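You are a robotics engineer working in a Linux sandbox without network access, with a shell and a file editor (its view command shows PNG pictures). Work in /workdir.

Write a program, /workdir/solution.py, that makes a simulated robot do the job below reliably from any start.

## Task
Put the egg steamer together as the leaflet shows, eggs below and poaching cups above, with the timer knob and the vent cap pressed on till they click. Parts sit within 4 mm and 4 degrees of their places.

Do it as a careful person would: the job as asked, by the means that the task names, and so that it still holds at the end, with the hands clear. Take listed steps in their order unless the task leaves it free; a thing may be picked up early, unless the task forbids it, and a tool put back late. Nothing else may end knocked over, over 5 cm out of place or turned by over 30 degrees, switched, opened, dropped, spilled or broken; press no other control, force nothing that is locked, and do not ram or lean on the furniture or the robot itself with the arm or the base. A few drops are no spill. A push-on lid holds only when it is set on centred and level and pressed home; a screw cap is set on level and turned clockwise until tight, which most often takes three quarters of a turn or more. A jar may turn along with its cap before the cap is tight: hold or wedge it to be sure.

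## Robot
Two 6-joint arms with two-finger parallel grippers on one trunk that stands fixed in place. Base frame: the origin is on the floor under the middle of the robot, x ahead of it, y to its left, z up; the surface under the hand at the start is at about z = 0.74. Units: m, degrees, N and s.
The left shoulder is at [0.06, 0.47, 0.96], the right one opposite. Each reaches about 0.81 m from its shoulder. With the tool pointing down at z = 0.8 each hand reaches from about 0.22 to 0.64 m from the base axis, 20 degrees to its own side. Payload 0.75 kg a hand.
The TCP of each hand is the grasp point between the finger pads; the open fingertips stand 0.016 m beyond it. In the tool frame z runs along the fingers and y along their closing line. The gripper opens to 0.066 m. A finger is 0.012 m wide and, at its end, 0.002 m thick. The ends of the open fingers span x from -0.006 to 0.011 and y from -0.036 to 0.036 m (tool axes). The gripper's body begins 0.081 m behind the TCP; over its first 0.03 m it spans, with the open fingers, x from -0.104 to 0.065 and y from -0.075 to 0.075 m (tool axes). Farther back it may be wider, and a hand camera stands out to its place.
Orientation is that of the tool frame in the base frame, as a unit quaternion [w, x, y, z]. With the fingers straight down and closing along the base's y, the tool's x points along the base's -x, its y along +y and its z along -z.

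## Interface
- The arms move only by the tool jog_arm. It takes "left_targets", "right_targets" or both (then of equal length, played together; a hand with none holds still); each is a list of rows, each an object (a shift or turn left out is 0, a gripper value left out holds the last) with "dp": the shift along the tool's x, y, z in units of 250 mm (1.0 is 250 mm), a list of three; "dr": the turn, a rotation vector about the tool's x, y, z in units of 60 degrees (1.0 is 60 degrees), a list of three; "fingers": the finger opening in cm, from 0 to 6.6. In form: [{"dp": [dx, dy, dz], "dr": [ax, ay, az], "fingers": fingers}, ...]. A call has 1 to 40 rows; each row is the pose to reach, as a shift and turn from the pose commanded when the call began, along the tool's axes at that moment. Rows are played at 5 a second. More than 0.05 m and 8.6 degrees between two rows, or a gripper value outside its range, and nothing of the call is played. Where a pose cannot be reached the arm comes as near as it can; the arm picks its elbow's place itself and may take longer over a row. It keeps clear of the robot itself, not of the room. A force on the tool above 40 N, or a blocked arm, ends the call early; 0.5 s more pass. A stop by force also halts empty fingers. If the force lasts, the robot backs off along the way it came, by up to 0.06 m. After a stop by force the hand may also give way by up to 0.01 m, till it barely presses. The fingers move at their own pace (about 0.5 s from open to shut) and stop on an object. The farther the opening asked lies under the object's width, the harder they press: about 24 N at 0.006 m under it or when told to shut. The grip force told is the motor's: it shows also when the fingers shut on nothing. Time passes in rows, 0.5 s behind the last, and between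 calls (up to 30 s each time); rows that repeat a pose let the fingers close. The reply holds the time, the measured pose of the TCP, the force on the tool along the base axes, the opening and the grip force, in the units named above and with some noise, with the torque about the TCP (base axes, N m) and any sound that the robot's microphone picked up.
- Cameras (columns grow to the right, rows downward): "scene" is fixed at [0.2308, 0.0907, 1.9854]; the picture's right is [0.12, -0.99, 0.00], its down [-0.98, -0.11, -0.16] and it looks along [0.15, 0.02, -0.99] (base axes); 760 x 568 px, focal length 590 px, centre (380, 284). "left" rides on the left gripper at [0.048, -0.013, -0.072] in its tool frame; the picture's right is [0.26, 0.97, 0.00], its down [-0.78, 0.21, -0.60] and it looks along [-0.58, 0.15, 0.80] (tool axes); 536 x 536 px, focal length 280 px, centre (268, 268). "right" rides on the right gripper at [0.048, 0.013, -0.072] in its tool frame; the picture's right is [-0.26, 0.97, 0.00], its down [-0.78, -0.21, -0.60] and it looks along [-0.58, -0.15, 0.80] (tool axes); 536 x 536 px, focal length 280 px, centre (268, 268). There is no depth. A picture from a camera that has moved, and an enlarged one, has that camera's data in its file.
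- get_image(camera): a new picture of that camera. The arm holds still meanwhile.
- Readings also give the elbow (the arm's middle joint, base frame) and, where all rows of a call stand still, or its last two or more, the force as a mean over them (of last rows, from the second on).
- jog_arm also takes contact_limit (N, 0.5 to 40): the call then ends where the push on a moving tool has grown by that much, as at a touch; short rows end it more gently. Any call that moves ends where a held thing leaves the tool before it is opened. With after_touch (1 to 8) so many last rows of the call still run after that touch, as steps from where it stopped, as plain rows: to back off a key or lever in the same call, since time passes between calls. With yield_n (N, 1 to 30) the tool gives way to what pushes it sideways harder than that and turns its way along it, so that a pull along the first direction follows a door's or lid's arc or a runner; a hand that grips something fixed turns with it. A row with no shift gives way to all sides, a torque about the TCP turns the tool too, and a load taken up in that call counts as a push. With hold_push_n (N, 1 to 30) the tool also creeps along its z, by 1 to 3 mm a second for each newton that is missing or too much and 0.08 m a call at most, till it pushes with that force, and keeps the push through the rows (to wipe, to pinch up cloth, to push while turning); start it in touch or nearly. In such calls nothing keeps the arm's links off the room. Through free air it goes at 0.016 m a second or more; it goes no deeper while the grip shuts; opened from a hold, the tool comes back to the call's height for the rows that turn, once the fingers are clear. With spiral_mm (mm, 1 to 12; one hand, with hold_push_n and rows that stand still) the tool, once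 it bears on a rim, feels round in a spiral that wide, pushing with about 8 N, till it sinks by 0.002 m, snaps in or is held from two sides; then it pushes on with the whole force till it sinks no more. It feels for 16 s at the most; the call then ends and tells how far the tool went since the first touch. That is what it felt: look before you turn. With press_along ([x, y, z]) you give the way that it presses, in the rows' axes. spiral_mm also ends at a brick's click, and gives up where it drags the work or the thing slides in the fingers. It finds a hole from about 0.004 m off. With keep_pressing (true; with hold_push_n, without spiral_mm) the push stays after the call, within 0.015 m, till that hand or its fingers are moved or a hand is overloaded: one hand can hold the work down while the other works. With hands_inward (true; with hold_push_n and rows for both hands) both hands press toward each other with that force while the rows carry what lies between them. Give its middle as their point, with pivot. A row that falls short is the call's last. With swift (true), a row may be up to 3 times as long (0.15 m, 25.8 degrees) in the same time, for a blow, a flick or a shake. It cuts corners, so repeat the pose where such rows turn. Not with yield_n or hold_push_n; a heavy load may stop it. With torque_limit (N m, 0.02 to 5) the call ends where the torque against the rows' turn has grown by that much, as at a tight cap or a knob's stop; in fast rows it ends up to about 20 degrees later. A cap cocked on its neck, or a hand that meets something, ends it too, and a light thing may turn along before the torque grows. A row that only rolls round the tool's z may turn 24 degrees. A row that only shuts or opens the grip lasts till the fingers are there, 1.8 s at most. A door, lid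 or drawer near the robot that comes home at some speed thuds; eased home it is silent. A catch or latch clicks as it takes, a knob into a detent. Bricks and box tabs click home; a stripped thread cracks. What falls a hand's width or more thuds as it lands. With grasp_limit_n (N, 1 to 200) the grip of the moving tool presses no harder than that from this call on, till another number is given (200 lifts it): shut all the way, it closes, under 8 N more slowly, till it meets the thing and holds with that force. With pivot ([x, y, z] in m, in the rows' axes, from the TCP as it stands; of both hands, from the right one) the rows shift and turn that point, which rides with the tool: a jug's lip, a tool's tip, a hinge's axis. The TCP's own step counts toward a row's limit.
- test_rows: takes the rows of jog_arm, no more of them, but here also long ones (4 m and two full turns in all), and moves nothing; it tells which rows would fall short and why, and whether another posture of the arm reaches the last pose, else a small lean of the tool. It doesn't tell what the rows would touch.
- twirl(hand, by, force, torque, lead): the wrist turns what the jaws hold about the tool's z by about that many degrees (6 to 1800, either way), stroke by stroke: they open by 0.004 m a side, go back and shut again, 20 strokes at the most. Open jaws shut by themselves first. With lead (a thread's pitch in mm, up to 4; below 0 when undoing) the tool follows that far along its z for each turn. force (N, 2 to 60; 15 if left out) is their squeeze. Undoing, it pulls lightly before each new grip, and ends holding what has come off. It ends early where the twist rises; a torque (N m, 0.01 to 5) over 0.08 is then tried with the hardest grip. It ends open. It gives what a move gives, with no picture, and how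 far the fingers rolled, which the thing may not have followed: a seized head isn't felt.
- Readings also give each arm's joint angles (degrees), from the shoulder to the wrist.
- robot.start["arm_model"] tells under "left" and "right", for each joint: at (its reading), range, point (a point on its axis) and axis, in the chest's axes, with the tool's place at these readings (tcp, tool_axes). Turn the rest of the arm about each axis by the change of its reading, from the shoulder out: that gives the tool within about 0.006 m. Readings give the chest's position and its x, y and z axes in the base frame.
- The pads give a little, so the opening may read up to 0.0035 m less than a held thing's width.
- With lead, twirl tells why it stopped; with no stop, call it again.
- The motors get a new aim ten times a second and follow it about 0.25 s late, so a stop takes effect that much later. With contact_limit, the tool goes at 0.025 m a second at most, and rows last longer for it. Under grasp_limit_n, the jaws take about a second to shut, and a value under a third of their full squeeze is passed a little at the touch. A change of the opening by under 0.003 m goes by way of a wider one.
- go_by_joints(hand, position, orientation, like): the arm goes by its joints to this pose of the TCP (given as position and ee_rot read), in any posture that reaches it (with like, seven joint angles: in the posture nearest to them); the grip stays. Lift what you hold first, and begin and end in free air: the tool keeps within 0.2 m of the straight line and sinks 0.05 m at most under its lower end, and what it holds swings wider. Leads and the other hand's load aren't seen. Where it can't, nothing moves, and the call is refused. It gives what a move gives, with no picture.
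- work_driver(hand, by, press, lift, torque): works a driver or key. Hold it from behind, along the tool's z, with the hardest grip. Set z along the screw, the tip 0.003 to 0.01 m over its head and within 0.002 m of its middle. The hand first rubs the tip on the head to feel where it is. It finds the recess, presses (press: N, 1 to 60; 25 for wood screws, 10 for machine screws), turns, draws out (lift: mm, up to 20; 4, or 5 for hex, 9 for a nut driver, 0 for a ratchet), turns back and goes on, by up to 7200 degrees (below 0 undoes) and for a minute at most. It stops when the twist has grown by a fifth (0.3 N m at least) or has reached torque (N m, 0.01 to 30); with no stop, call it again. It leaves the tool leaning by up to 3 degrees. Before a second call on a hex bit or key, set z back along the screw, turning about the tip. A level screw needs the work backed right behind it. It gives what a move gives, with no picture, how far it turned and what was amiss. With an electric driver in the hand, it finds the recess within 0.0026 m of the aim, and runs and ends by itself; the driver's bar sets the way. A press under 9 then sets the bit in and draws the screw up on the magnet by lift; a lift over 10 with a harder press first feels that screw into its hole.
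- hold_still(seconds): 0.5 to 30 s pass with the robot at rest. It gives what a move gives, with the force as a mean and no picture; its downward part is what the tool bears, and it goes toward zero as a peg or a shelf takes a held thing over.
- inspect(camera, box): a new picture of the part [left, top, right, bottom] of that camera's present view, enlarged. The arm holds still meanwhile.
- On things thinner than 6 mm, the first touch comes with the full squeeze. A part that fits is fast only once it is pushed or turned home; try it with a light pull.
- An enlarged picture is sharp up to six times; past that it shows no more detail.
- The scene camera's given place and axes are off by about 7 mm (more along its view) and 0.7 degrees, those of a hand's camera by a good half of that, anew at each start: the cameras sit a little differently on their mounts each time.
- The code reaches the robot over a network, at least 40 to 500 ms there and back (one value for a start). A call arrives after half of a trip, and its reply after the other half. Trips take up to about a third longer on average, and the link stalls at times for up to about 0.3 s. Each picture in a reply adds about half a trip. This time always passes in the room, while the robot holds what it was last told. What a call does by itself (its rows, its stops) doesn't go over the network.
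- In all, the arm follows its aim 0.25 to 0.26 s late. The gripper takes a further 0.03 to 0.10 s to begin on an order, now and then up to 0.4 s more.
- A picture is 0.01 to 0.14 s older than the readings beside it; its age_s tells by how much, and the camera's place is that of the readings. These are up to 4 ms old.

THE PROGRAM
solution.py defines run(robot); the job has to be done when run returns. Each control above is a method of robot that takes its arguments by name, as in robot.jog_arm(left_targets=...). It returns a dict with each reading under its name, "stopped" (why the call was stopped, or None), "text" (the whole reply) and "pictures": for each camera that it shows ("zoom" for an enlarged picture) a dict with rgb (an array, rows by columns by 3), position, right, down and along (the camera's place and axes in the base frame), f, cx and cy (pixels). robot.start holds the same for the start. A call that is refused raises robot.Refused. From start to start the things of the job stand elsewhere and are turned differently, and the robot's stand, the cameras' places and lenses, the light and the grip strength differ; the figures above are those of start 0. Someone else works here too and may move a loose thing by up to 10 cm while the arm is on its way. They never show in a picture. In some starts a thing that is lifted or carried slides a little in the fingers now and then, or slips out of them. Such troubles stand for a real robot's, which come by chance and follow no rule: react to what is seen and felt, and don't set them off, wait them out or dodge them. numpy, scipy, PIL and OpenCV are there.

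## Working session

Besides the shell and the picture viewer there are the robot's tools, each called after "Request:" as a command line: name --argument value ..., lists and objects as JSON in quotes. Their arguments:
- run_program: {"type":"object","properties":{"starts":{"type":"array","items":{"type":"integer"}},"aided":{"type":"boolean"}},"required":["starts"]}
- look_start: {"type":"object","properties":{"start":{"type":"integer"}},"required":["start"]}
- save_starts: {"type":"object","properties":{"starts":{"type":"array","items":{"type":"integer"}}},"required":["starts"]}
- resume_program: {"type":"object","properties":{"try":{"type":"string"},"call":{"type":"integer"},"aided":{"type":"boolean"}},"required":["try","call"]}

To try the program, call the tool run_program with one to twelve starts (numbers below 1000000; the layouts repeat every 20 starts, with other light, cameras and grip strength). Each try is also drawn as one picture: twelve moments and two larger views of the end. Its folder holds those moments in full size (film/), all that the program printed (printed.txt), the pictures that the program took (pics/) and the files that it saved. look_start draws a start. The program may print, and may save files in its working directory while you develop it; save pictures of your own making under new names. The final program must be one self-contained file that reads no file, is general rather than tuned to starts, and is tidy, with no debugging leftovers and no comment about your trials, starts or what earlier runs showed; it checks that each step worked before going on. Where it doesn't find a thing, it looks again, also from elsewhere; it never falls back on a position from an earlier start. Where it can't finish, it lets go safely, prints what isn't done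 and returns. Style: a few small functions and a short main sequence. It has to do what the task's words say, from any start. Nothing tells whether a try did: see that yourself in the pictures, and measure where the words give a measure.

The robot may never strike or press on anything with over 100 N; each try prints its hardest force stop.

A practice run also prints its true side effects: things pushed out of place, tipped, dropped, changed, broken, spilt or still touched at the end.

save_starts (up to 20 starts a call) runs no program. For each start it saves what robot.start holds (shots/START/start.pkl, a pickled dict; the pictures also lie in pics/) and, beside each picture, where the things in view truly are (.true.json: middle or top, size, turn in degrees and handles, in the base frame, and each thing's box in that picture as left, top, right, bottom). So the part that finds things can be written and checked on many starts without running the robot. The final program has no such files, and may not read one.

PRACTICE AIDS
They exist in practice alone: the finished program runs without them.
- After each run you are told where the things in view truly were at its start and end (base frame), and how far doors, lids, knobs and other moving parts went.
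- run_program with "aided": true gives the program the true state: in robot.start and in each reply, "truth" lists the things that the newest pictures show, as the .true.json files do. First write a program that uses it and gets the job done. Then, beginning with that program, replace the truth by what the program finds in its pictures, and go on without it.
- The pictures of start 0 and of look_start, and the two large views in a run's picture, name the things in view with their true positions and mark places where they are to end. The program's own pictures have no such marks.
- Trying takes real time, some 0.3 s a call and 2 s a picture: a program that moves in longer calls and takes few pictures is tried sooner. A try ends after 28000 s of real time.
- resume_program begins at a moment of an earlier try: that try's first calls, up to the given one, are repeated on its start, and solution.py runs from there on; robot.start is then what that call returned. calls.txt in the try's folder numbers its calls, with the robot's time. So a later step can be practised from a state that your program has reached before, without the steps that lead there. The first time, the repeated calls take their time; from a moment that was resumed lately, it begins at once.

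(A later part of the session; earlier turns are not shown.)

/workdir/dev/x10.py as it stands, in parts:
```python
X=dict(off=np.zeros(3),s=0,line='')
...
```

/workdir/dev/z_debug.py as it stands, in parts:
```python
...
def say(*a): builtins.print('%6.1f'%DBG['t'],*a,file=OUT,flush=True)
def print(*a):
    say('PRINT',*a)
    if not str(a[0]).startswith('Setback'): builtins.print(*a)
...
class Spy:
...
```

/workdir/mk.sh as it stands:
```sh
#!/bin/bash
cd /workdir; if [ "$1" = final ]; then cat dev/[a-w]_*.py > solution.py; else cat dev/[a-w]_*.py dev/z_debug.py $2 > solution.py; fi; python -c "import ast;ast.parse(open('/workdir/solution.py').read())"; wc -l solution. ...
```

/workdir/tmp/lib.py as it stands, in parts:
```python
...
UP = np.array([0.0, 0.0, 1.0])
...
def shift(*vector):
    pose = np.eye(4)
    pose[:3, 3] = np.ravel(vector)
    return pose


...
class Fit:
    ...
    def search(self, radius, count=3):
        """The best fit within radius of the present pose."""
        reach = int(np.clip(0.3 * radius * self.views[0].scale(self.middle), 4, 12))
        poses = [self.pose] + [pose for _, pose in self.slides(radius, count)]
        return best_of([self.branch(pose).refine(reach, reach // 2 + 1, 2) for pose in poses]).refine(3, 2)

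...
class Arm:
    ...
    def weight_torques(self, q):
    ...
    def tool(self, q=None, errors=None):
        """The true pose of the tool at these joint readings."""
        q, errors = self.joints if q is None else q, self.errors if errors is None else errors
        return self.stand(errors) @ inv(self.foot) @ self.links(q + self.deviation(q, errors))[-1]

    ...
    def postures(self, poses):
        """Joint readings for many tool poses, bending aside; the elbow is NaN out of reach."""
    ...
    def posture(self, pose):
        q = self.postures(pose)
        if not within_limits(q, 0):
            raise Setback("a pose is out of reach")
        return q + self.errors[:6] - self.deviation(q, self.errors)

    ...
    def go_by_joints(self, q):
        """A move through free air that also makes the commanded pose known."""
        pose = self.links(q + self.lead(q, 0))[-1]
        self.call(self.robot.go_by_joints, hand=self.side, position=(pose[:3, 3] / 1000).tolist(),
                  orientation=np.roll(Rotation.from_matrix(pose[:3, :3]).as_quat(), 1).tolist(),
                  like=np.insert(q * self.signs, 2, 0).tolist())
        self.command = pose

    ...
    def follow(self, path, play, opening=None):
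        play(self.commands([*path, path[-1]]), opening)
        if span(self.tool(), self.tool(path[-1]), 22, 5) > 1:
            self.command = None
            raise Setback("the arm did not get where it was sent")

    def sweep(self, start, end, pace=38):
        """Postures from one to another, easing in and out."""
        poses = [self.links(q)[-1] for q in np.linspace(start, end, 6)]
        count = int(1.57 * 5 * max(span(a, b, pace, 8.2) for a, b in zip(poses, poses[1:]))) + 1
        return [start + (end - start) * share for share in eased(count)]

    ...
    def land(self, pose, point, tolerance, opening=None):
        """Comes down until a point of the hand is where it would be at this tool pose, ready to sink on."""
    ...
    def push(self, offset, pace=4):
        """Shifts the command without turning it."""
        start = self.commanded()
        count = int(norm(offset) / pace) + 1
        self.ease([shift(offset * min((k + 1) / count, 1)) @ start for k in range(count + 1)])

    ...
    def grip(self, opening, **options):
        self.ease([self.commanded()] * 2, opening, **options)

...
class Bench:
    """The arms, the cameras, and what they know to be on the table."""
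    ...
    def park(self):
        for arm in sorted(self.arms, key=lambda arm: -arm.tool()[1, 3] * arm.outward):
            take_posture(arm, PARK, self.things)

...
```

```bash
cd /workdir; grep -h RESULT runs/020_start*/out.txt | sed -E 's/.*RESULT //; s/  +/ /g; s/\[ /[/g; s/ \]/]/g; s/ F\[[^]]*\]//; s/ p\[[^]]*\]//' | sort -s -k1,1 | cut -c1-170
```

```text
S0 L26 off[0.8 -0.2] t[0.3 -0.4 -0.8] held 1/1 o[0.2 -0.2 -1.6] open 1/1 end 1 0.2 [0.1 0.1]
S0 L8 off[-0.8 0.1] t[0.4 -0.3 -0.] held 1/1 o[0.2 0.1 -2.5] open 1/1 end 1 0.9 [-0.9 -0.2]
S0 L35 off[0.3 -0.7] t[0.6 0.3 0.1] held 0/0 o[0.9 1.1 -3.9] open 2/2 end 2 2.8 [2.3 -1.6]
S0 L18 off[-0.5 0.6] t[0.2 0.2 -0.5] held 1/1 o[0.7 1. -1.] open 1/1 end 1 0.8 [0. 0.8]
S0 L33 off[0.5 -0.6] t[0.7 0.2 -0.] held 0/0 o[0.6 1. -1.5] open 2/2 end 2 2.5 [2. -1.4]
S0 L56 off[-0.2 -0.8] t[0. 0.2 -0.4] held 1/1 o[1. 0.8 -0.4] open 1/1 end 1 1.2 [0.8 0.9]
S0 L32 off[0.7 -0.5] t[0.1 -0.1 -0.3] held 1/1 o[0.1 -0. -1.9] open 1/1 end 1 1.4 [1.3 -0.4]
S0 L53 off[-0.8 -0.1] t[1.1 -0.4 -0.1] held 1/1 o[1.8 0.9 1.4] open 1/1 end 1 1.9 [-1. 1.6]
S0 L29 off[0.5 -0.7] the egg has slipped
S0 L14 off[-0.6 -0.6] t[-0.1 0.7 -0.8] held 2/2 o[-0.9 0.1 -3.6] open 2/2 end 2 0.9 [-0.9 -0.1]
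S0 L35 off[-0.6 0.5] t[0.6 0.2 -0.5] held 1/1 o[0.5 0.5 -2.] open 0/0 end 2 0.8 [-0.8 0.1]
S0 L39 off[0.4 0.7] t[0.1 -0.4 -0.4] held 1/1 o[0.1 -0.4 -0.7] open 1/1 end 1 1.2 [0.3 -1.2]
S1 L23 off[-0.4 0.7] t[0.6 0.1 -0.3] e[1. -0.1 -1.1] held 2/2 o[-0.1 1. -3.9] open 1/1 end 1 1.3 [-1. 0.7]
S1 L11 off[0.8 -0.1] t[-0.7 0.2 -0.2] e[-0. -0.3 -0.8] held 2/2 o[-1. 0.8 -2.6] open 2/2 end 2 1.9 [-1.5 -1.1]
S1 L35 off[-0.3 0.7] t[0.4 0.2 -1.] e[1.4 -0.6 -1.5] held 1/1 o[-0.4 -2.1 -2.6] open 6/6 end 6 6.0 [0.4 6.]
S1 L17 off[0.7 -0.5] t[-0.2 0.5 -0.5] e[1. -0.4 -1.2] held 2/2 o[-0.2 0.4 -3.5] open 2/2 end 2 2.2 [-1.8 -1.2]
S1 L33 off[0.6 -0.6] t[1. 0.1 -0.2] e[2. -0.9 -1.2] held 1/1 o[-0.1 0.7 -5.8] open 1/2 end 3 2.6 [-1.8 -1.9]
S1 L20 off[-0.6 -0.5] t[-0.1 0.1 -0.5] e[0.3 0.8 -1.3] held 2/2 o[0.4 -0.8 -3.4] open 5/5 end 3 2.6 [-1.9 -1.8]
S1 L33 off[0.6 -0.6] t[0.6 0.3 -0.8] e[1.2 -0.1 -1.5] held 1/1 o[-0.2 1.6 -6.2] open 6/6 end 1 2.6 [1.6 -2.]
S1 L20 off[-0.6 -0.6] t[-0.1 -0.2 -0.1] e[0.9 0.7 -1.3] held 1/2 o[-0.9 -0.9 -5.5] open 3/3 end 3 2.0 [-1.2 -1.6]
S1 L30 off[-0.5 0.7] the egg is not where it was
S1 L27 off[0.5 -0.6] t[0.1 0.3 -0.1] e[1. -0.7 -1.3] held 1/1 o[-0.5 0. -3.4] open 3/3 end 3 1.7 [-1.5 0.8]
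S1 L24 off[-0.6 -0.5] t[0.8 1. -0.1] e[1.7 1.3 -0.9] held 2/2 o[1.1 0.1 -3.5] open 2/2 end 2 1.5 [-0.3 1.5]
S2 L8 off[0.3 -0.7] t[0.5 0.7 -0.3] e[-0.6 0.9 -0.9] held 3/3 o[-2.2 1.9 -4.9] open 2/2 end 2 1.7 [-1.3 1.1]
S2 L11 off[-0.8 0.1] t[0.4 -0.3 -0.5] e[0.1 0.3 -0.5] held 1/1 o[-2.2 1. -4.] open 1/1 end 1 1.0 [-0.9 -0.3]
S2 L35 off[-0.8 0.1] t[0.6 -0.1 0.1] e[0.7 -0.5 -0.2] held 3/3 o[1.9 1.3 0.1] open 3/3 end 3 2.5 [-2.5 -0.]
S2 L9 off[-0.7 0.4] t[1.3 -0.2 -0.1] e[0.7 -0.1 -0.7] held 1/1 o[0. 1.5 -3.1] open 1/1 end 1 1.0 [-0.8 -0.6]
S2 L36 off[-0.6 0.6] t[1.1 -0.2 -0.1] e[0.7 -0.1 -0.5] held 0/0 o[0.9 0.1 -1.4] open 4/4 end 5 4.3 [-3.6 -2.3]
S2 L20 off[0.6 0.5] t[0.3 0.5 -0.9] e[0.1 0.3 -1.2] held 2/2 o[-1.3 -1.2 -5.5] open 2/2 end 2 2.0 [-0.4 -1.9]
S2 L35 off[-0.6 0.5] t[0.5 -0.2 -0.3] e[0. 0.6 -0.7] held 1/1 o[0. 1. -2.1] open 3/3 end 4 3.2 [-0.4 -3.2]
S2 L18 off[0.6 0.5] t[0. 0.3 -0.6] e[-0.8 -0.3 -0.9] held 0/0 o[-1.7 -1.2 -4.3] open 1/1 end 2 0.9 [-0.9 0.2]
S2 L38 off[0.7 0.3] t[-0.8 -0.2 -0.2] e[-1.8 -0.8 -1.2] held 1/1 o[-1.9 -0.8 -2.5] open 0/0 end 0 0.7 [-0.4 -0.5]
S2 L24 off[-0.5 0.6] t[0.8 -0.5 -0.2] e[0.6 -0.2 -0.6] held 1/1 o[-1.2 -1.4 -0.6] open 3/3 end 3 3.7 [0.3 -3.6]
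S2 L54 off[0.8 0.2] t[0.5 1.1 0.6] e[0.3 1.6 -0.2] held 1/1 o[0.5 2.1 -0.4] open 1/1 end 1 1.9 [-1. -1.6]
S3 L9 off[-0.3 0.7] t[0.4 -0.3 -0.7] e[-0.1 -0.3 -1.1] held 3/3 o[-1.4 0.7 -3.5] open 2/2 end 2 1.9 [-1.5 1.1]
S3 L23 off[0.5 -0.6] t[0.7 1. -0.6] e[0.3 1.3 -1.] held 1/1 o[0.6 1.2 -2.1] open 1/1 end 1 1.5 [-1.2 1.]
S3 L18 off[0.8 -0.2] t[-0.3 0.7 -0.3] e[-0.2 0.9 -0.7] held 1/1 o[-0.3 1. -3.1] open 1/1 end 2 1.0 [0.1 1.]
S3 L35 off[0.8 -0.1] t[0.8 -0.8 0.9] e[-0.6 -1.6 -0.9] held 3/3 o[1.4 1.1 -1.] open 4/4 end 4 4.4 [-3.5 -2.6]
S3 L36 off[0.6 -0.6] t[0.6 0.3 -1.] e[0.8 0.3 -1.2] held 1/1 o[0.4 -0.1 -2.8] open 1/1 end 1 0.4 [-0.1 -0.3]
S3 L24 off[-0.6 -0.5] t[0.1 0.6 -0.1] e[-0.2 0.4 -0.3] held 3/3 o[-1.6 -0.5 -4.] open 2/2 end 3 2.8 [-1.4 -2.4]
S3 L35 off[0.6 -0.6] t[-0.5 0.8 -0.7] e[-0.6 1.3 -1.3] held 1/1 o[-2.1 1.5 -3.7] open 1/1 end 1 1.1 [0.8 -0.8]
S3 L24 off[-0.6 -0.6] the hand does not settle
S3 L51 off[0.8 0.2] t[0.2 0.9 -0.1] e[-0.2 1.8 -0.3] held 2/2 o[-0.7 1.2 -3.1] open 1/1 end 1 0.9 [-0.2 -0.9]
S3 L23 off[-0.6 0.6] t[1.3 -0.6 -0.1] e[0.8 0.3 -0.5] held 1/1 o[4.3 3. 0.] open 6/6 end 6 6.3 [6.1 1.2]
S3 L36 off[0.6 -0.5] the hand does not settle
S3 L53 off[-0.8 -0.1] the hand does not settle
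S4 L5 off[0.6 -0.5] t[-0.1 0.2 -1.2] f1.8 w41.3 e[0.5 0.3 -4.7] held 3/3 o[-0. 0.2 -4.7] open 1/1 end 1 0.7 [-0.1 0.7]
S4 L23 off[-0.5 0.6] t[0.3 -0.2 -0.6] f1.4 w40.6 e[0. 0.6 -5.2] held 2/2 o[-0.4 0. -5.] open 5/5 end 5 5.2 [-3.7 3.5]
S4 L17 off[-0.7 0.4] t[0.1 0.6 -0.3] f3.7 w40.4 e[-0.2 1.1 -1.3] held 2/2 o[-0.1 2.1 -3.1] open 4/4 end 4 3.0 [-0.9 2.9]
S4 L38 off[-0.8 0.1] t[0.4 0.5 -0.5] f3.1 w39.8 e[0.7 0.6 -3.8] held 2/2 o[1.6 3.7 -3.8] open 12/12 end 13 11.6 [-6.3 9.7]
S4 L36 off[-0.5 0.6] t[0.3 -0.4 -0.6] f2.5 w39.8 e[0.9 -0.7 -2.9] held 1/1 o[0.6 -0.2 -3.6] open 1/1 end 1 0.8 [-0.4 -0.7]
S4 L24 off[0.6 0.5] t[-0.2 0.9 0.1] f2.8 w41.5 e[-0.7 0.6 -2.6] held 4/4 o[-1. 0.3 -3.2] open 4/4 end 4 4.1 [-3.8 -1.5]
S4 L32 off[-0.6 0.5] t[0.7 -0.3 -0.6] f1.3 w40.6 e[0.5 0.3 -3.2] held 3/3 o[-0.2 -1.2 -3.3] open 2/2 end 2 1.0 [0.9 0.4]
S4 L23 off[0.6 0.5] t[-0.5 0.4 -0.1] f2.6 w39.8 e[-0. 0.4 -3.3] held 2/2 o[0.1 -0.6 -3.2] open 3/3 end 3 2.1 [-1.8 1.1]
S4 L50 off[-0.8 -0.2] t[0.5 1.2 -0.3] f2.6 w41.3 e[0.8 1.3 -1.7] held 2/2 o[0.3 1.4 -3.] open 2/2 end 2 1.6 [-0.3 -1.6]
S4 L32 off[0.8 0.3] t[-0.2 0.4 -0.2] f2.9 w41.3 e[0.2 0.9 -2.] held 3/3 o[-0.9 -0.1 -4.1] open 3/3 end 3 3.0 [-2.6 -1.5]
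S4 L35 off[-0.5 0.6] t[0.1 0.2 -0.] f1.8 w41.4 e[0.3 0.4 -4.5] held 2/2 o[0.7 1.4 -4.3] open 9/9 end 9 9.2 [8.9 2.]
S4 L35 off[-0.6 0.5] t[0.4 -0.2 -0.8] f2.8 w39.6 e[0.6 -0.8 -2.2] held 1/1 o[1. 0.2 -2.2] open 7/7 end 7 6.5 [-6. -2.5]
S5 L26 off[-0.8 0.1] t[0.8 -0.2 -0.5] e[1.5 -0.9 -0.6] held 3/3 o[-1.1 0.7 -2.4] open 1/1 end 1 2.4 [-0.8 -2.3]
S5 L0 off[-0.6 0.5] t[0.2 0.1 -0.7] e[1.1 -0.4 -1.3] held 2/2 o[0.9 -0.6 -4.9] open 2/2 end 2 1.3 [-1.3 0.4]
S5 L17 off[0.8 -0.3] t[0.2 0.1 -0.4] e[-0.8 0.4 -1.] held 1/1 o[-3.5 2.8 -3.6] open 1/1 end 1 0.0 [-0. -0.]
S5 L42 off[0. -0.8] t[0.3 0.5 -0.3] e[1.7 -0.2 -1.1] held 4/4 o[-2.3 2.6 -6.7] open 5/5 end 5 3.2 [-0.5 3.2]
S5 L27 off[0.5 -0.6] t[-0.7 1. -0.2] e[1.2 -0.3 -1.3] held 1/1 o[0.2 -2.7 -1.2] open 1/1 end 2 0.7 [-0.5 0.4]
S5 L24 off[-0.6 -0.5] t[0. 0.1 -0.2] e[1.8 1.6 -0.7] held 2/2 o[-0.4 -0.5 -5.5] open 2/2 end 2 2.5 [-0. -2.5]
S5 L23 off[0.6 -0.5] t[1. -0.6 -0.4] e[2.7 -2.2 -1.1] held 1/1 o[2.6 -3.9 -1.2] open 5/5 end 5 5.8 [0.4 -5.8]
S5 L24 off[-0.7 -0.5] t[-0.1 0.3 -0.] e[2. 1.7 -0.7] held 1/1 o[1.7 2.6 -3.3] open 5/5 end 5 3.7 [-2.2 2.9]
S5 L50 off[0.8 0.2] t[-0.1 1. -0.1] e[1.9 3.2 -1.2] held 2/2 o[0.4 2.2 -6.] open 1/1 end 1 0.9 [-0.6 0.7]
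S5 L23 off[-0.6 -0.5] t[0. 0.1 -0.2] e[0.5 1. -1.2] held 2/2 o[-3.1 0.4 -4.2] open 1/1 end 1 1.1 [-0.5 -1.]
S5 L48 off[0.3 -0.8] t[0.2 0.3 -0.1] e[1. -0.4 -1.1] held 4/4 o[-4.2 0.1 -6.] open 4/4 end 4 3.2 [-1. 3.]
S5 L17 off[0.6 0.5] t[0.1 0.1 0.5] stopped in row 3 (right hand): it sank and bears again, or is held from two sides; the commanded pose is now the measured one
S6 L26 off[-0.8 0.2] t[-0.1 0.4 -0.8] f2.0 w40.5 e[0.8 0.1 -1.2] held 1/1 o[-0. -1.4 -1.1] open 10/10 end 5 2.5 [1.6 1.9]
S6 L0 off[0.7 -0.4] t[0.7 -0. -0.1] f1.8 w41.1 e[-0.3 0.9 -2.7] held 4/4 o[-1. 1.5 -3.3] open 4/4 end 4 3.8 [-3.1 2.2]
S6 L29 off[-0.5 0.7] t[0.6 -0.4 -0.] f3.2 w40.1 e[0.9 -0.3 -0.7] held 0/0 o[0.8 -0. -3.7] open 1/1 end 1 0.8 [-0.3 0.8]
S6 L18 off[0.5 -0.6] t[0.4 0.3 -0.5] f2.7 w41.3 e[-0.1 0.8 -1.5] held 1/1 o[1.2 0.9 -1.5] open 1/1 end 1 0.4 [0.3 0.1]
S6 L26 off[-0.6 0.6] t[0.1 -0.1 -0.5] f2.6 w40.5 e[0.3 0.1 -0.6] held 1/1 o[-0.1 0.4 -1.4] open 1/1 end 1 0.1 [-0.1 -0.1]
S6 L57 off[0.2 0.8] t[0.3 -0.1 -0.4] f3.4 w40.8 e[0.8 0.5 1.] held 0/0 o[0.9 0.5 0.9] open 1/1 end 1 0.5 [-0.5 0.1]
S6 L29 off[-0.7 0.5] t[-0. 0.8 -0.5] f2.7 w41.3 e[0.8 0.7 -0.5] held 1/1 o[1.4 1.3 -0.7] open 1/1 end 1 1.1 [0.9 -0.7]
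S6 L54 off[0.8 0.1] t[0.3 1.6 0.2] f2.5 w41.7 e[0.8 2.1 -0.1] held 2/2 o[1.3 3.5 1.] open 2/2 end 2 1.4 [-1.4 0.1]
S6 L50 off[-0.3 -0.8] t[0. 0.2 -0.1] f3.4 w39.5 e[0.8 1.1 0.] held 1/1 o[0.8 1.2 -0.2] open 1/1 end 1 1.9 [0.2 -1.8]
S6 L14 off[0.6 0.6] the hand does not settle
S6 L36 off[0.6 -0.5] t[0.3 -0.3 -0.6] f2.4 w40.8 e[0.2 0. -0.7] held 1/1 o[0.6 -0.2 -1.] open 1/1 end 1 1.5 [1.1 -1.]
S6 L36 off[-0.5 -0.6] the egg is not where it was
```

```bash
cd /workdir
cd tmp; cat > s2.py <<'EOF'
import sys,re,glob,numpy as np
np.set_printoptions(precision=1,suppress=True,linewidth=200)
R=[]
for f in sorted(glob.glob(f'../runs/{sys.argv[1]}_start*/out.txt')):
    ph=''
    for l in open(f):
        if 'PICK' in l: ph='pick'
        if 'PLACE' in l: ph='seat' if ' seat' in l else 'rest'
        if ' land ' in l and ph=='seat':
            v=[float(x) for x in re.findall(r'-?\d+\.?\d*',l.split('land')[1])];R.append(v)
R=np.array(R);print(len(R))
for name,col,edges in (('q2',6,[20,30,35,40,45,50,60,70,90,130]),('q4',8,[0,15,25,35,50,70,90,120]),('q1',5,[0,45,50,55,60,63,66,71]),('|q3|',7,[0,10,20,40,60,120])):
    print(name,' '.join('%d:%.1f/%d%%(%d)'%(a,R[k,0].mean(),100*(R[k,0]>=6).mean(),k.sum()) for a,b in zip(edges,edges[1:]) if (k:=(abs(R[:,col])>=a)&(abs(R[:,col])<b)).any()))
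EOF
python s2.py '0[12][890]'; cd ..; grep -h -B1 "does not settle" runs/019*/out.txt runs/020*/out.txt | grep land | sed -E 's/  +/ /g; s/\[ /[/g'
```

```text
568
q2 20:4.1/25%(8) 30:4.4/30%(39) 35:4.0/23%(135) 40:3.6/11%(159) 45:3.3/11%(94) 50:3.4/4%(85) 60:2.9/3%(32) 70:2.9/0%(16)
q4 0:3.0/0%(1) 15:3.3/0%(3) 25:3.8/17%(41) 35:3.6/15%(167) 50:3.6/13%(286) 70:3.6/10%(67) 90:3.3/33%(3)
q1 0:3.0/0%(31) 45:3.2/6%(45) 50:3.5/6%(110) 55:3.5/13%(187) 60:3.9/19%(107) 63:4.2/30%(72) 66:3.1/12%(16)
|q3| 0:3.5/12%(257) 10:4.3/25%(109) 20:3.5/12%(103) 40:3.3/8%(57) 60:3.1/2%(42)
 686.9 land 7 miss [-1. 1.4 -6.5] q [-30. 66. 30. 8. 57. 163.]
1221.8 land 7 miss [-0.7 -2.8 4.5] q [-30. 64. 32. -11. 57. 20.]
2484.2 land 7 miss [0.2 -1.7 2.4] q [-35. 46. 42. 20. 65. -42.]
 362.9 land 7 miss [-2.7 -1.5 -4.7] q [38. 60. 43. -3. 44. 5.]
1290.9 land 1 miss [7.7 2.1 13.6] q [-24. 67. 46. -83. 61. -82.]
 982.1 land 7 miss [1.1 -0.1 1.1] q [46. 60. 38. -13. 70. 35.]
1538.8 land 7 miss [0.9 0.6 3.4] q [48. 55. 35. -26. 62. -140.]
 364.1 land 7 miss [-0.4 -2.4 -3.4] q [38. 60. 42. -4. 44. 5.]
 586.4 land 7 miss [1.7 -0.8 2.8] q [-35. 63. 33. 5. 55. -17.]
 676.5 land 7 miss [-1.2 0.6 -1.9] q [46. 64. 42. -14. 29. -163.]
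 702.7 land 7 miss [2.1 -0.6 4. ] q [45. 64. 38. -12. 33. -165.]
 846.8 land 7 miss [-0.3 -0.9 1.3] q [-39. 57. 43. -8. 64. 18.]
1261.0 land 7 miss [1.4 1. 1.9] q [43. 64. 35. 20. 48. 143.]
1894.9 land 7 miss [0.5 1.4 5.8] q [45. 60. 34. 13. 30. -17.]
2226.2 land 7 miss [1. -0.4 1. ] q [46. 58. 36. -11. 44. 16.]
2514.7 land 7 miss [1.9 -0.3 2.6] q [45. 55. 38. 15. 28. -17.]
 738.5 land 7 miss [1.6 1. 2.7] q [35. 58. 43. 6. 56. -11.]
 262.5 land 5 miss [-1.3 1.2 -8.9] q [-46. 65. 29. 10. 54. 158.]
 944.6 land 7 miss [1. 0.2 1. ] q [41. 57. 44. 2. 63. -3.]
 605.9 land 7 miss [-1.8 1.3 -3.5] q [-48. 61. 41. 3. 44. -8.]
 974.4 land 7 miss [0.9 1.2 2.4] q [47. 62. 50. -66. 30. 79.]
```

```bash
cd /workdir; cat > dev/x11.py <<'EOF'

def run(robot):
  try:
    b=Bench(Spy(robot))
    for a in b.arms: a.go_by_joints(a.joints)
    b.park();a=b.arms[0];old=a.ease
    def ease(*x,**k):
        old(*x,**k);say('R',X[0],(a.tool()-X[1])[:3,3],'dq',((a.joints-X[2])*100)[[0,1,2,4]].round(),'meas-cmd',((a.joints-a.postures(a.command))*100)[[0,1,2,4]].round(),np.round(a.reply['left_contact_force']))
    a.ease=ease
    for q in ([-30,50,31,-10,68,20],[-36,50,43,-3,50,5],[-25,42,55,10,70,150]):
        q=np.array(q,float);P=a.tool(q);X=['',P,q];say('R pose',q,P[:3,3],a.weight_torques(q))
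        a.follow(a.sweep(a.joints,a.posture(shift(0,0,12)@P)),a.send)
        for k in range(2):
            X[0]='land'
            with contextlib.suppress(Setback): a.land(P,UP*7,0.05 if k==0 else .5)
        X[0]='down3'
        for k in range(3): a.push(-3*UP)
        X[0]='stay'
        for k in range(2): a.grip(60-10*k)
        X[0]='up3'
        for k in range(6): a.push(3*UP)
        X[0]='down3'
        for k in range(6): a.push(-3*UP)
  except Exception: say(traceback.format_exc());builtins.print(traceback.format_exc()[-300:])
EOF
./mk.sh dev dev/x11.py
```

```text
1974 solution.py
```

Request:
run_program --starts '[25]' --aided true

```text
start 25: the program ran to its end; ended at 142 s after 92 calls; force stops 0; side effects: none; picture: runs/021_start25/film.png
truly, at the start (base frame, m): steamer base middle [0.58, 0.045, 0.772], turned -90.0 degrees; egg rack middle [0.395, 0.437, 0.781], turned 5.0 degrees; brown egg middle [0.46, 0.293, 0.761], turned 73.0 degrees; brown egg middle [0.642, 0.255, 0.76], turned -100.0 degrees; brown egg middle [0.405, 0.125, 0.781], turned -89.0 degrees; brown egg middle [0.627, -0.155, 0.76], turned -159.0 degrees; brown egg middle [0.408, -0.007, 0.781], turned -89.0 degrees; steam ring middle [0.613, 0.42, 0.78], turned -90.0 degrees; poaching tier middle [0.417, -0.28, 0.778], turned -90.0 degrees; poaching cup middle [0.36, 0.309, 0.764], turned 41.0 degrees; poaching cup middle [0.336, 0.178, 0.765], turned -89.0 degrees; poaching cup middle [0.338, 0.1, 0.765], turned -89.0 degrees; poaching cup middle [0.32, 0.014, 0.765], turned 34.0 degrees; domed lid middle [0.613, -0.28, 0.796], turned -90.0 degrees; water beaker middle [0.311, -0.056, 0.78], turned 10.0 degrees; vent cap middle [0.518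, -0.137, 0.748], turned -48.0 degrees
truly, at the end (base frame, m): steamer base middle [0.58, 0.045, 0.772], turned -90.0 degrees; egg rack middle [0.395, 0.437, 0.781], turned 5.0 degrees; brown egg middle [0.46, 0.293, 0.761], turned 73.0 degrees; brown egg middle [0.642, 0.255, 0.76], turned -100.0 degrees; brown egg middle [0.405, 0.125, 0.781], turned -89.0 degrees; brown egg middle [0.627, -0.155, 0.76], turned -159.0 degrees; brown egg middle [0.408, -0.007, 0.781], turned -89.0 degrees; steam ring middle [0.613, 0.42, 0.78], turned -90.0 degrees; poaching tier middle [0.417, -0.28, 0.778], turned -90.0 degrees; poaching cup middle [0.36, 0.309, 0.764], turned 41.0 degrees; poaching cup middle [0.336, 0.178, 0.765], turned -89.0 degrees; poaching cup middle [0.338, 0.1, 0.765], turned -89.0 degrees; poaching cup middle [0.32, 0.014, 0.765], turned 34.0 degrees; domed lid middle [0.613, -0.28, 0.796], turned -90.0 degrees; water beaker middle [0.311, -0.056, 0.78], turned 10.0 degrees; vent cap middle [0.518, -0.137, 0.748], turned -48.0 degrees
```

```bash
cd /workdir; grep -h " R " runs/021_start*/out.txt | sed -E 's/.* R //; s/  +/ /g; s/\[ /[/g; s/ \]/]/g; s/\. / /g; s/\.\]/]/g; s/meas-cmd/m-c/'
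```

```text
pose [-30 50 31 -10 68 20] [621.5 108.6 985.6] [0 9.7 4.1 0.1 0.4 0]
land [-0.4 -0.2 -7] dq [3 33 53 -27] m-c [-23 110 47 9] [-4 2 -1]
land [0.2 -0.4 7.6] dq [-1 67 -269 183] m-c [-27 144 -275 219] [1 -0 1]
land [0.1 0.3 -1.7] dq [-1 38 -50 42] m-c [-27 114 -56 78] [0 0 2]
land [-0.3 0 -0.6] dq [-2 46 -90 81] m-c [-28 123 -96 116] [-6 3 -1]
land [0.1 0 2.5] dq [1 70 -190 140] m-c [-25 147 -196 176] [1 -1 3]
land [-0.6 -0.7 1.4] dq [-4 11 -48 41] m-c [-30 88 -54 77] [-1 -0 2]
land [0.8 0.3 1.3] dq [13 41 -100 59] m-c [-13 117 -106 95] [0 -0 2]
land [-0.7 0.5 -5.7] dq [2 25 40 3] m-c [-24 102 34 39] [-2 0 0]
land [1 -0.4 2.8] dq [13 127 -300 191] m-c [-13 204 -306 227] [2 -2 2]
land [-0.4 0.4 3.7] dq [7 62 -197 163] m-c [-19 138 -203 198] [0 -0 2]
land [0.4 -0.2 -4.8] dq [12 63 -38 21] m-c [-14 140 -44 57] [1 -2 2]
land [-0.5 0.2 2.4] dq [2 64 -181 152] m-c [-24 141 -187 188] [-4 1 1]
down3 [0.3 -0.1 -7.9] dq [3 83 -31 23] m-c [-23 186 -145 139] [6 -4 2]
down3 [0.6 -0.1 -12.4] dq [4 88 41 -38] m-c [-22 214 -174 155] [7 -3 2]
down3 [0.9 -0.1 -17.8] dq [7 92 133 -118] m-c [-19 238 -178 149] [7 -5 2]
stay [0.3 0.3 -19.7] dq [7 88 168 -122] m-c [-19 234 -142 146] [2 -2 -1]
stay [0.3 0.1 -22.1] dq [13 90 212 -158] m-c [-13 235 -98 110] [8 -4 0]
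up3 [-1.2 0.8 -22.3] dq [13 85 208 -100] m-c [-13 211 -7 93] [-3 1 -3]
up3 [-0.8 0.6 -13.6] dq [15 79 71 -8] m-c [-11 182 -43 108] [-6 2 -2]
up3 [-0.8 0.5 -6.4] dq [16 70 -39 70] m-c [-10 147 -45 106] [-6 3 -3]
up3 [-0.8 0.7 1.4] dq [17 71 -178 171] m-c [-9 118 -69 122] [-10 5 -3]
up3 [-0.4 0.8 3.9] dq [21 109 -300 250] m-c [-5 121 -66 114] [-10 5 -2]
up3 [-0.2 0.5 7.2] dq [19 189 -520 389] m-c [-7 161 -150 158] [-10 4 -3]
down3 [1.4 0.6 4.8] dq [19 200 -489 330] m-c [-7 212 -255 193] [3 -3 2]
down3 [1.6 0.9 -7.7] dq [20 215 -302 209] m-c [-6 262 -193 161] [9 -6 2]
down3 [1.5 1.2 -15.5] dq [20 220 -179 132] m-c [-6 297 -185 168] [11 -7 2]
down3 [2 0.9 -18.5] dq [19 216 -110 61] m-c [-7 318 -224 177] [12 -7 1]
down3 [1.7 1.5 -22] dq [21 175 30 -27] m-c [-5 301 -185 166] [11 -8 1]
down3 [1.3 1.7 -25.3] dq [21 129 183 -135] m-c [-5 275 -127 132] [12 -7 1]
pose [-36 50 43 -3 50 5] [611.9 59 932.1] [0 9.8 4.2 0 0.5 0]
land [0.4 0.7 2.8] dq [12 19 -100 109] m-c [-14 97 -105 148] [-1 -1 1]
land [0.1 -0.7 1] dq [-6 7 -28 12] m-c [-32 85 -33 51] [2 -2 2]
land [-0.3 -0.5 1] dq [-7 18 -60 60] m-c [-33 95 -65 99] [-0 -0 2]
land [0.7 0.7 1] dq [11 15 -52 51] m-c [-15 92 -57 90] [1 -1 2]
land [0 -0.2 0.2] dq [8 -3 7 -12] m-c [-18 75 2 27] [0 -1 2]
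land [-0.4 0.5 -2.4] dq [4 12 10 10] m-c [-22 90 5 49] [-4 1 -0]
land [0.1 -0.8 1.3] dq [-6 26 -79 63] m-c [-32 104 -84 102] [0 -2 2]
land [-0.5 0.5 -2.6] dq [3 14 10 10] m-c [-23 92 5 49] [-3 2 0]
land [0.5 -0.3 2.5] dq [5 38 -128 113] m-c [-21 116 -133 152] [-1 0 3]
land [0.6 0 1.6] dq [8 20 -70 58] m-c [-18 98 -75 97] [0 -1 2]
down3 [1 -0.2 -0.9] dq [9 39 -60 28] m-c [-17 112 -114 120] [1 -1 3]
down3 [0.9 0.2 -4.6] dq [10 40 11 -41] m-c [-16 107 -90 103] [1 -1 2]
down3 [1 0.2 -7.7] dq [10 46 59 -100] m-c [-16 107 -86 95] [2 -1 3]
stay [0.3 -0.2 -8.5] dq [11 47 68 -100] m-c [-15 108 -77 96] [2 -2 2]
stay [0.6 -0.1 -10] dq [12 48 100 -140] m-c [-14 109 -46 56] [1 -2 1]
up3 [-0 0.3 -11.1] dq [12 50 104 -118] m-c [-14 118 3 26] [-4 2 0]
up3 [-0.7 0.9 -11.6] dq [14 50 102 -87] m-c [-12 123 49 5] [-1 1 -0]
up3 [-1.5 1.3 -10.1] dq [13 46 68 -13] m-c [-13 124 63 26] [-8 5 -2]
up3 [-1.5 1.4 -8.5] dq [14 48 31 31] m-c [-12 129 76 16] [-6 5 -2]
up3 [-1.5 1.8 -6.8] dq [17 48 -8 82] m-c [-9 133 89 12] [-6 4 -2]
up3 [-1.5 2 -4.4] dq [19 46 -53 136] m-c [-7 132 98 11] [-5 4 -2]
down3 [-0.5 1.3 -3.5] dq [19 48 -59 100] m-c [-7 133 38 30] [-0 1 -1]
down3 [0.6 0.7 -2.6] dq [19 49 -58 53] m-c [-7 130 -13 38] [3 -2 2]
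down3 [0.7 0.8 -4.6] dq [20 49 -19 10] m-c [-6 127 -24 49] [4 -3 1]
down3 [0.9 0.8 -6.5] dq [20 49 21 -41] m-c [-6 122 -33 51] [3 -3 2]
down3 [0.4 1 -11.3] dq [19 54 100 -114] m-c [-7 121 -1 31] [4 -4 2]
down3 [1.1 0.9 -10.8] dq [20 49 111 -148] m-c [-6 110 -35 48] [1 -3 1]
pose [-25 42 55 10 70 150] [606.9 250.9 914.7] [0 8.9 3.8 -0.1 0.1 -0]
land [-0 0.2 1.5] dq [8 8 -47 54] m-c [-18 77 -56 73] [1 -1 3]
land [0.2 -0.2 0.6] dq [-0 -16 20 -27] m-c [-26 53 11 -8] [1 -1 2]
land [0.2 0.2 -0.4] dq [-1 16 -23 20] m-c [-27 85 -32 40] [-0 -1 2]
land [-0.2 0.2 -1.5] dq [1 -1 32 -28] m-c [-25 67 22 -8] [-3 2 1]
land [-0.8 0.2 -0.3] dq [11 9 -20 42] m-c [-15 78 -29 61] [-1 -0 2]
land [-0.3 -0.1 -1] dq [4 22 -28 32] m-c [-22 91 -37 52] [2 -0 1]
land [1.2 -0.3 2] dq [8 26 -86 56] m-c [-18 95 -95 75] [1 -1 1]
land [0.2 -0.6 0.5] dq [0 -21 33 -47] m-c [-26 48 24 -27] [0 -1 2]
land [-0.5 0.4 -1.2] dq [3 -1 22 -8] m-c [-23 68 13 12] [-1 -0 2]
land [-0.1 0.2 0.4] dq [13 6 -26 30] m-c [-13 75 -35 50] [1 -1 3]
down3 [-0.3 0.4 -4.4] dq [15 29 23 -25] m-c [-11 88 -27 45] [2 -1 2]
down3 [0.4 0.4 -5.7] dq [19 34 41 -67] m-c [-7 84 -49 51] [1 -1 1]
down3 [0.1 -0 -8.8] dq [16 43 85 -119] m-c [-10 82 -43 47] [2 -1 2]
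stay [-0.5 1.4 -12.6] dq [18 45 153 -166] m-c [-8 84 25 0] [3 -1 1]
stay [-1.3 1.8 -13] dq [17 45 160 -151] m-c [-9 83 32 16] [-0 0 1]
up3 [-2.1 2.4 -13.2] dq [19 45 158 -120] m-c [-7 94 68 -2] [-4 1 -1]
up3 [-2.2 2.5 -11.6] dq [20 48 120 -70] m-c [-6 107 70 -1] [-5 2 -1]
up3 [-2.7 2.8 -10.5] dq [21 46 100 -29] m-c [-5 115 91 -9] [-4 2 -1]
up3 [-2.5 2.7 -7.4] dq [21 44 42 35] m-c [-5 122 75 5] [-5 2 -2]
up3 [-2.8 3 -6.3] dq [22 43 21 71] m-c [-4 129 96 -9] [-4 2 -2]
up3 [-2.3 2.9 -3.3] dq [23 42 -34 123] m-c [-3 135 85 -8] [-4 1 -1]
down3 [-1.7 2.2 -3.1] dq [21 43 -37 103] m-c [-5 128 38 22] [1 -1 0]
down3 [-0.5 1.7 -3.3] dq [21 43 -26 52] m-c [-5 120 6 22] [1 -1 1]
down3 [-0.4 1.8 -5.9] dq [23 45 21 -7] m-c [-3 113 11 13] [4 -3 1]
down3 [-0.2 1.5 -8.1] dq [23 46 63 -68] m-c [-3 105 13 2] [4 -2 1]
down3 [0 1.5 -9.6] dq [24 47 92 -108] m-c [-2 96 2 10] [2 -2 2]
down3 [0.1 1.3 -10.8] dq [24 45 120 -147] m-c [-2 84 -8 20] [2 -1 2]
```

```bash
cd /workdir; cd tmp; cat > e5.py <<'EOF'
import sys,re,glob
for f in sorted(glob.glob(f'../runs/{sys.argv[1]}_start*/out.txt')):
    L=[re.sub(r' \]',']',re.sub(r'\[ +','[',re.sub(' +',' ',l.strip()))) for l in open(f)];cur=None;n={}
    for l in L:
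        if 'PICK' in l: arm=l.split()[3][0]
        if (m:=re.search(f'PLACE ({sys.argv[2]}) seat',l)): cur=dict(t=l.split('.')[0],k=m[1],s=[],rel='',mis='',an='');n[m[1]]=n.get(m[1],0)+1
        elif 'PLACE' in l: cur=None
        elif cur:
            if 'aim miss' in l: cur['aim']=l.split('miss ')[1].split('] ')[0]+']'
            if 'sunk' in l: cur['s'].append(re.search(r'sunk (\[.*?\])',l)[1])
            if 'relaxed' in l: cur['rel']=l.split('relaxed ')[1].split('] ')[0]+']'
            if 'anchor' in l: cur['an']=re.search(r'\] \w+ (\[.*?\])',l)[1]
            if 'misfit' in l: cur['mis']=l.split('misfit ')[1]
            if 'Setback' in l or 'CHECK' in l:
                if cur['s'] and n[cur['k']]<4: print(f[-10:-8],cur['t'],cur['k'],arm,cur['aim'],cur['s'][0],len(cur['s']),cur['s'][-1],'R',cur['rel'],'=>',cur['mis'],'sup',cur['an'],l.split(cur['k'])[-1][:16])
                cur=None
EOF
python e5.py 019 'ring|tier|lid|cap|knob'
```

```text
20 263 knob l [0.3 -0.4 16.5] [-0.1 0.4 -0.9] 4 [0.6 0. 1.] R [0.8 0.1 3.8] => [0.3 0. 0.9] tilt 0.5 sup [0. 0. 0.]  True [1.]
20 1805 ring l [-0.1 -0.2 11.2] [0.3 -0.3 0.3] 2 [0.4 -0.5 0.7] R [0.9 -0.2 1.9] => [-0.2 0.7 1.] tilt 0.2 sup [0. 0. 0.]  True [1.2]
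20 1912 tier l [0.1 0.2 12.8] [0.5 0.3 0.2] 2 [1.6 -0.1 0.3] R [1.3 -0.3 3.2] => [0.6 0.9 0.] tilt 0.1 sup [-0.3 0.6 -0.]  True [1.5]
20 2427 lid l [0.1 -0. 12.1] [1.6 -0.3 0.1] 2 [1.7 -0.4 0.6] R [1.9 -1.1 7.9] =>  sup [0. 1.2 -179.9]  does not go in
20 2486 lid l [0. 0.4 11.7] [1.6 -0.1 -1.7] 1 [1.6 -0.1 -1.7] R [2.3 -0.2 7.2] =>  sup [-0.2 0.8 -179.8]  does not go in
20 2685 cap l [-0.1 0.1 12.4] [0.4 -0.5 -0.5] 3 [1.4 -0.7 1.1] R [0.4 -0.5 2.3] => [0.1 0.2 1.4] tilt 0.8 sup [0.8 0.3 -0.]  True [1.7]
21 264 knob r [0.1 0.5 14.8] [0.1 0.6 0.6] 3 [0.3 0.6 1.6] R [0.2 0.2 1.6] => [-0.1 0.3 0.9] tilt 0.3 sup [0. 0. 0.]  True [0.9]
22 244 knob r [-0.5 -0.3 14.9] [-0.1 0.4 1.7] 4 [0.1 0.4 1.] R [0.2 0.4 1.4] => [0.3 -0.2 0.9] tilt 0.4 sup [0. 0. 0.]  True [1.]
24 248 knob r [-0.4 -0.3 14.6] [0. 0.6 2.1] 4 [0.2 0.7 1.] R [0.6 0.9 6.8] =>  sup [0. 0. 0.]  does not go in
24 325 knob r [0.2 0. 15.8] [-0.5 -0.2 -0.8] 3 [-0.3 0. 1.2] R [-0.5 -0.1 1.9] => [0.3 -0.4 1.4] tilt 0.3 sup [0. 0. 0.]  True [1.5]
24 1182 ring l [-0.3 -0.7 11.1] [-0.4 -0.2 -0.2] 4 [0.6 -0.2 0.7] R [1.3 -1.3 7.2] =>  sup [0. 0. 0.]  does not go in
24 1227 ring l [0. -0. 12.1] [0.9 -0.6 0.4] 3 [1.5 -1. 0.7] R [2.1 -2. 8.5] =>  sup [0. 0. 0.]  does not go in
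24 1250 ring l [-0.4 -0.2 11.6] [-0.1 -0.3 0.3] 2 [0.3 -0.2 0.6] R [-0.1 -0.8 4.2] => [0.2 -1.2 1.4] tilt 0.7 sup [0. 0. 0.]  True [1.7]
24 1291 tier r [0.4 0.3 10.8] [0.7 2. -2.3] 1 [0.7 2. -2.3] R [0.8 2.3 6.5] =>  sup [1.1 -0.6 0.]  does not go in
24 1369 tier r [-0.1 -0.4 13.2] [0.2 0.1 1.3] 2 [0.3 0.3 0.6] R [0. 0.2 7.7] =>  sup [1.1 -0.6 0.]  does not go in
24 1398 tier r [0.4 0.6 11.9] [0.7 1.2 1.7] 2 [1.1 1.3 0.7] R [1.4 1.6 7.4] =>  sup [1.2 -0.6 0.]  does not go in
24 1838 lid r [0.4 0.6 11.6] [0.5 1. -1.2] 2 [0.7 1.1 0.6] R [0.7 1.2 6.7] =>  sup [-0. 0.5 0.]  does not go in
24 1877 lid r [-0.2 0.4 11.] [0.7 1.1 -1.5] 1 [0.7 1.1 -1.5] R [-0.2 1.3 3.8] => [-2.3 -1. -0.3] tilt 1.2 sup [1.5 -1.8 -0.]  True [1.9]
24 1950 cap r [-0.4 0.2 12.7] [0.1 0.6 1.1] 3 [1.3 1.9 1.3] R [1.1 1.9 1.1] => [-0. 0.4 1.4] tilt 0.1 sup [-1.2 -0. -0.]  True [1.9]
26 279 knob r [0.4 0. 15.7] [-0.1 0.2 0.5] 3 [0.1 0.5 1.4] R [0.3 0.7 3.7] => [0.5 0.4 1.1] tilt 1.1 sup [0. 0. 0.]  True [1.2]
26 1943 ring r [0.3 -0.1 11.7] [0.9 0.5 1.1] 2 [0.8 0.2 0.2] R [0.6 0.2 2.4] => [-0.1 -0.3 1.4] tilt 0.7 sup [0. 0. 0.]  True [1.5]
26 2000 tier r [0.1 -0.1 10.6] [0.7 0.6 1.6] 2 [0.8 0.6 0.4] R [1. 0.8 3.4] => [-0.4 0.7 -0.2] tilt 0.1 sup [0.1 -2.4 0.]  True [1.7]
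26 2320 lid r [0.2 0.2 11.6] [-0.2 0.7 -0.2] 2 [0.3 0.9 0.6] R [0.4 0.2 3.7] => [1. -0.8 -0.1] tilt 1.3 sup [3.7 0.6 0.6]  False [3.9]
26 2387 lid r [0.1 0.7 11.6] [2.1 1.2 2.] 2 [2.5 1.6 3.4] R [2.3 1. 6.7] =>  sup [3.6 0.6 0.7]  does not go in
26 2433 lid r [-0.2 0.4 9.8] [0.5 1.5 0.7] 3 [1.2 2.7 0.1] R [2.4 2.2 8.5] =>  sup [0.8 -1.6 1.2]  does not go in
26 2704 cap r [-0.4 0.4 11.4] [-0.3 0.6 0.4] 3 [0.8 1.3 0.9] R [1.1 1.2 1.1] => [-0.4 0.2 1.2] tilt 0.8 sup [-0.9 -3.6 0.]  False [3.8]
26 2843 cap r [-0.2 0.1 11.7] [-0.7 0.2 0.2] 3 [-0.6 0.4 1.3] R [-0.6 0.4 0.7] => [-0.3 0.1 1.1] tilt 0.9 sup [-0.4 -3.9 0.]  False [4.]
26 2914 cap r [0.2 -0.2 12.1] [-0.6 0.1 -0.3] 3 [0.3 0.4 1.6] R [-0.2 0.2 2.5] => [-0.4 0.3 1.2] tilt 1.0 sup [1. -4.5 0.]  False [4.4]
28 264 knob r [0.1 0.4 15.9] [-0.3 0.5 0.3] 3 [0.1 0.5 1.3] R [-0.1 0.2 1.8] => [-0.3 -0.1 0.9] tilt 0.4 sup [0. 0. 0.]  True [0.9]
28 1784 ring l [0.6 -0.1 10.3] [1.3 -0.5 1.2] 2 [1.1 -0.4 0.4] R [1. -0.1 4.6] =>  sup [0. 0. 0.]  does not go in
28 1811 ring l [0.1 0. 10.9] [0.3 0.6 0.] 2 [0.6 0.6 0.3] R [-0.6 1.5 2.1] => [-1.1 -0.9 0.5] tilt 0.2 sup [0. 0. 0.]  True [1.4]
28 1897 tier r [-0. 0. 11.1] [-0.2 0.2 -1.1] 4 [0.1 0.5 0.5] R [0.2 1. 6.5] =>  sup [-0.1 -0.7 -0.]  does not go in
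28 1921 tier r [0. -0.3 9.7] [-0.5 0.4 1.1] 4 [-0.4 1.1 0.6] R [-0.7 2. 7.1] =>  sup [1.2 -1.6 0.]  does not go in
28 2518 lid r [-0.1 -0.3 11.1] [0.4 1.2 0.1] 3 [0.5 2. 0.3] R [0.7 1.8 4.1] => [2.2 0.5 -0.1] tilt 1.2 sup [1.5 -3.4 179.7]  True [2.8]
28 2568 cap l [-0.4 -0.1 11.7] [-0.3 -0.1 0.1] 3 [1.1 -0.9 1.9] R [0.7 -0.8 1.6] => [0.2 0.2 1.3] tilt 0.4 sup [0.6 -1.3 -0.]  True [1.8]
34 284 knob l [-0.4 -0.2 15.2] [-0.6 0. 0.2] 3 [0.3 -0.8 1.5] R [1. -1.2 2.6] => [0.1 0.3 0.9] tilt 0.5 sup [0. 0. 0.]  True [1.]
34 1173 ring r [-0.3 0.4 11.1] [-0. 1.1 0.6] 4 [0.3 1.3 1.2] R [0.2 0.7 3.1] => [0.5 0.4 1.3] tilt 0.7 sup [0. 0. 0.]  True [1.4]
34 1242 tier r [0.2 0.5 12.4] [0.1 1.4 -0.5] 2 [0.2 1.3 0.1] R [1. 2. 5.8] =>  sup [1.5 0.6 -0.]  does not go in
34 1267 tier r [-0.1 -0. 11.1] [-0.3 0.2 -0.3] 2 [-0.6 0.1 0.3] R [-0.4 0.8 4.2] => [1.2 0.9 -0.] tilt 0.0 sup [0.9 0. -0.]  True [2.2]
34 1639 lid r [0.2 0.3 11.8] [0.6 0.8 -0.1] 3 [1.5 1.2 0.7] R [0.4 0.7 2.8] => [-0. 1.4 -0.2] tilt 1.1 sup [2.3 0.7 -0.2]  True [2.4]
34 1685 cap r [0.2 0.4 12.7] [0.6 0.5 -0.1] 3 [1.2 1.4 1.5] R [0.5 1. 1.4] => [-0.3 -0.4 1.3] tilt 0.4 sup [3.7 0.5 -0.]  False [3.5]
34 1735 cap r [0.5 0.3 12.7] [0.9 0.5 -0.3] 3 [1.8 1.2 1.6] R [1.2 1.5 4.] => [0.2 -0.5 1.3] tilt 0.4 sup [3.4 -0.6 0.]  False [3.9]
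34 1795 cap r [0.1 -0.1 11.4] [0.7 0. -0.1] 3 [1.4 0.8 1.3] R [1. 0.7 1.1] => [-0.3 -0. 1.3] tilt 0.5 sup [3.8 -0.3 0.]  True [3.7]
36 244 knob r [0.2 0.6 15.5] [0.8 1.5 5.5] 2 [0.6 1.4 6.5] R [0.3 1.3 7.] =>  sup [0. 0. 0.]  does not go in
```

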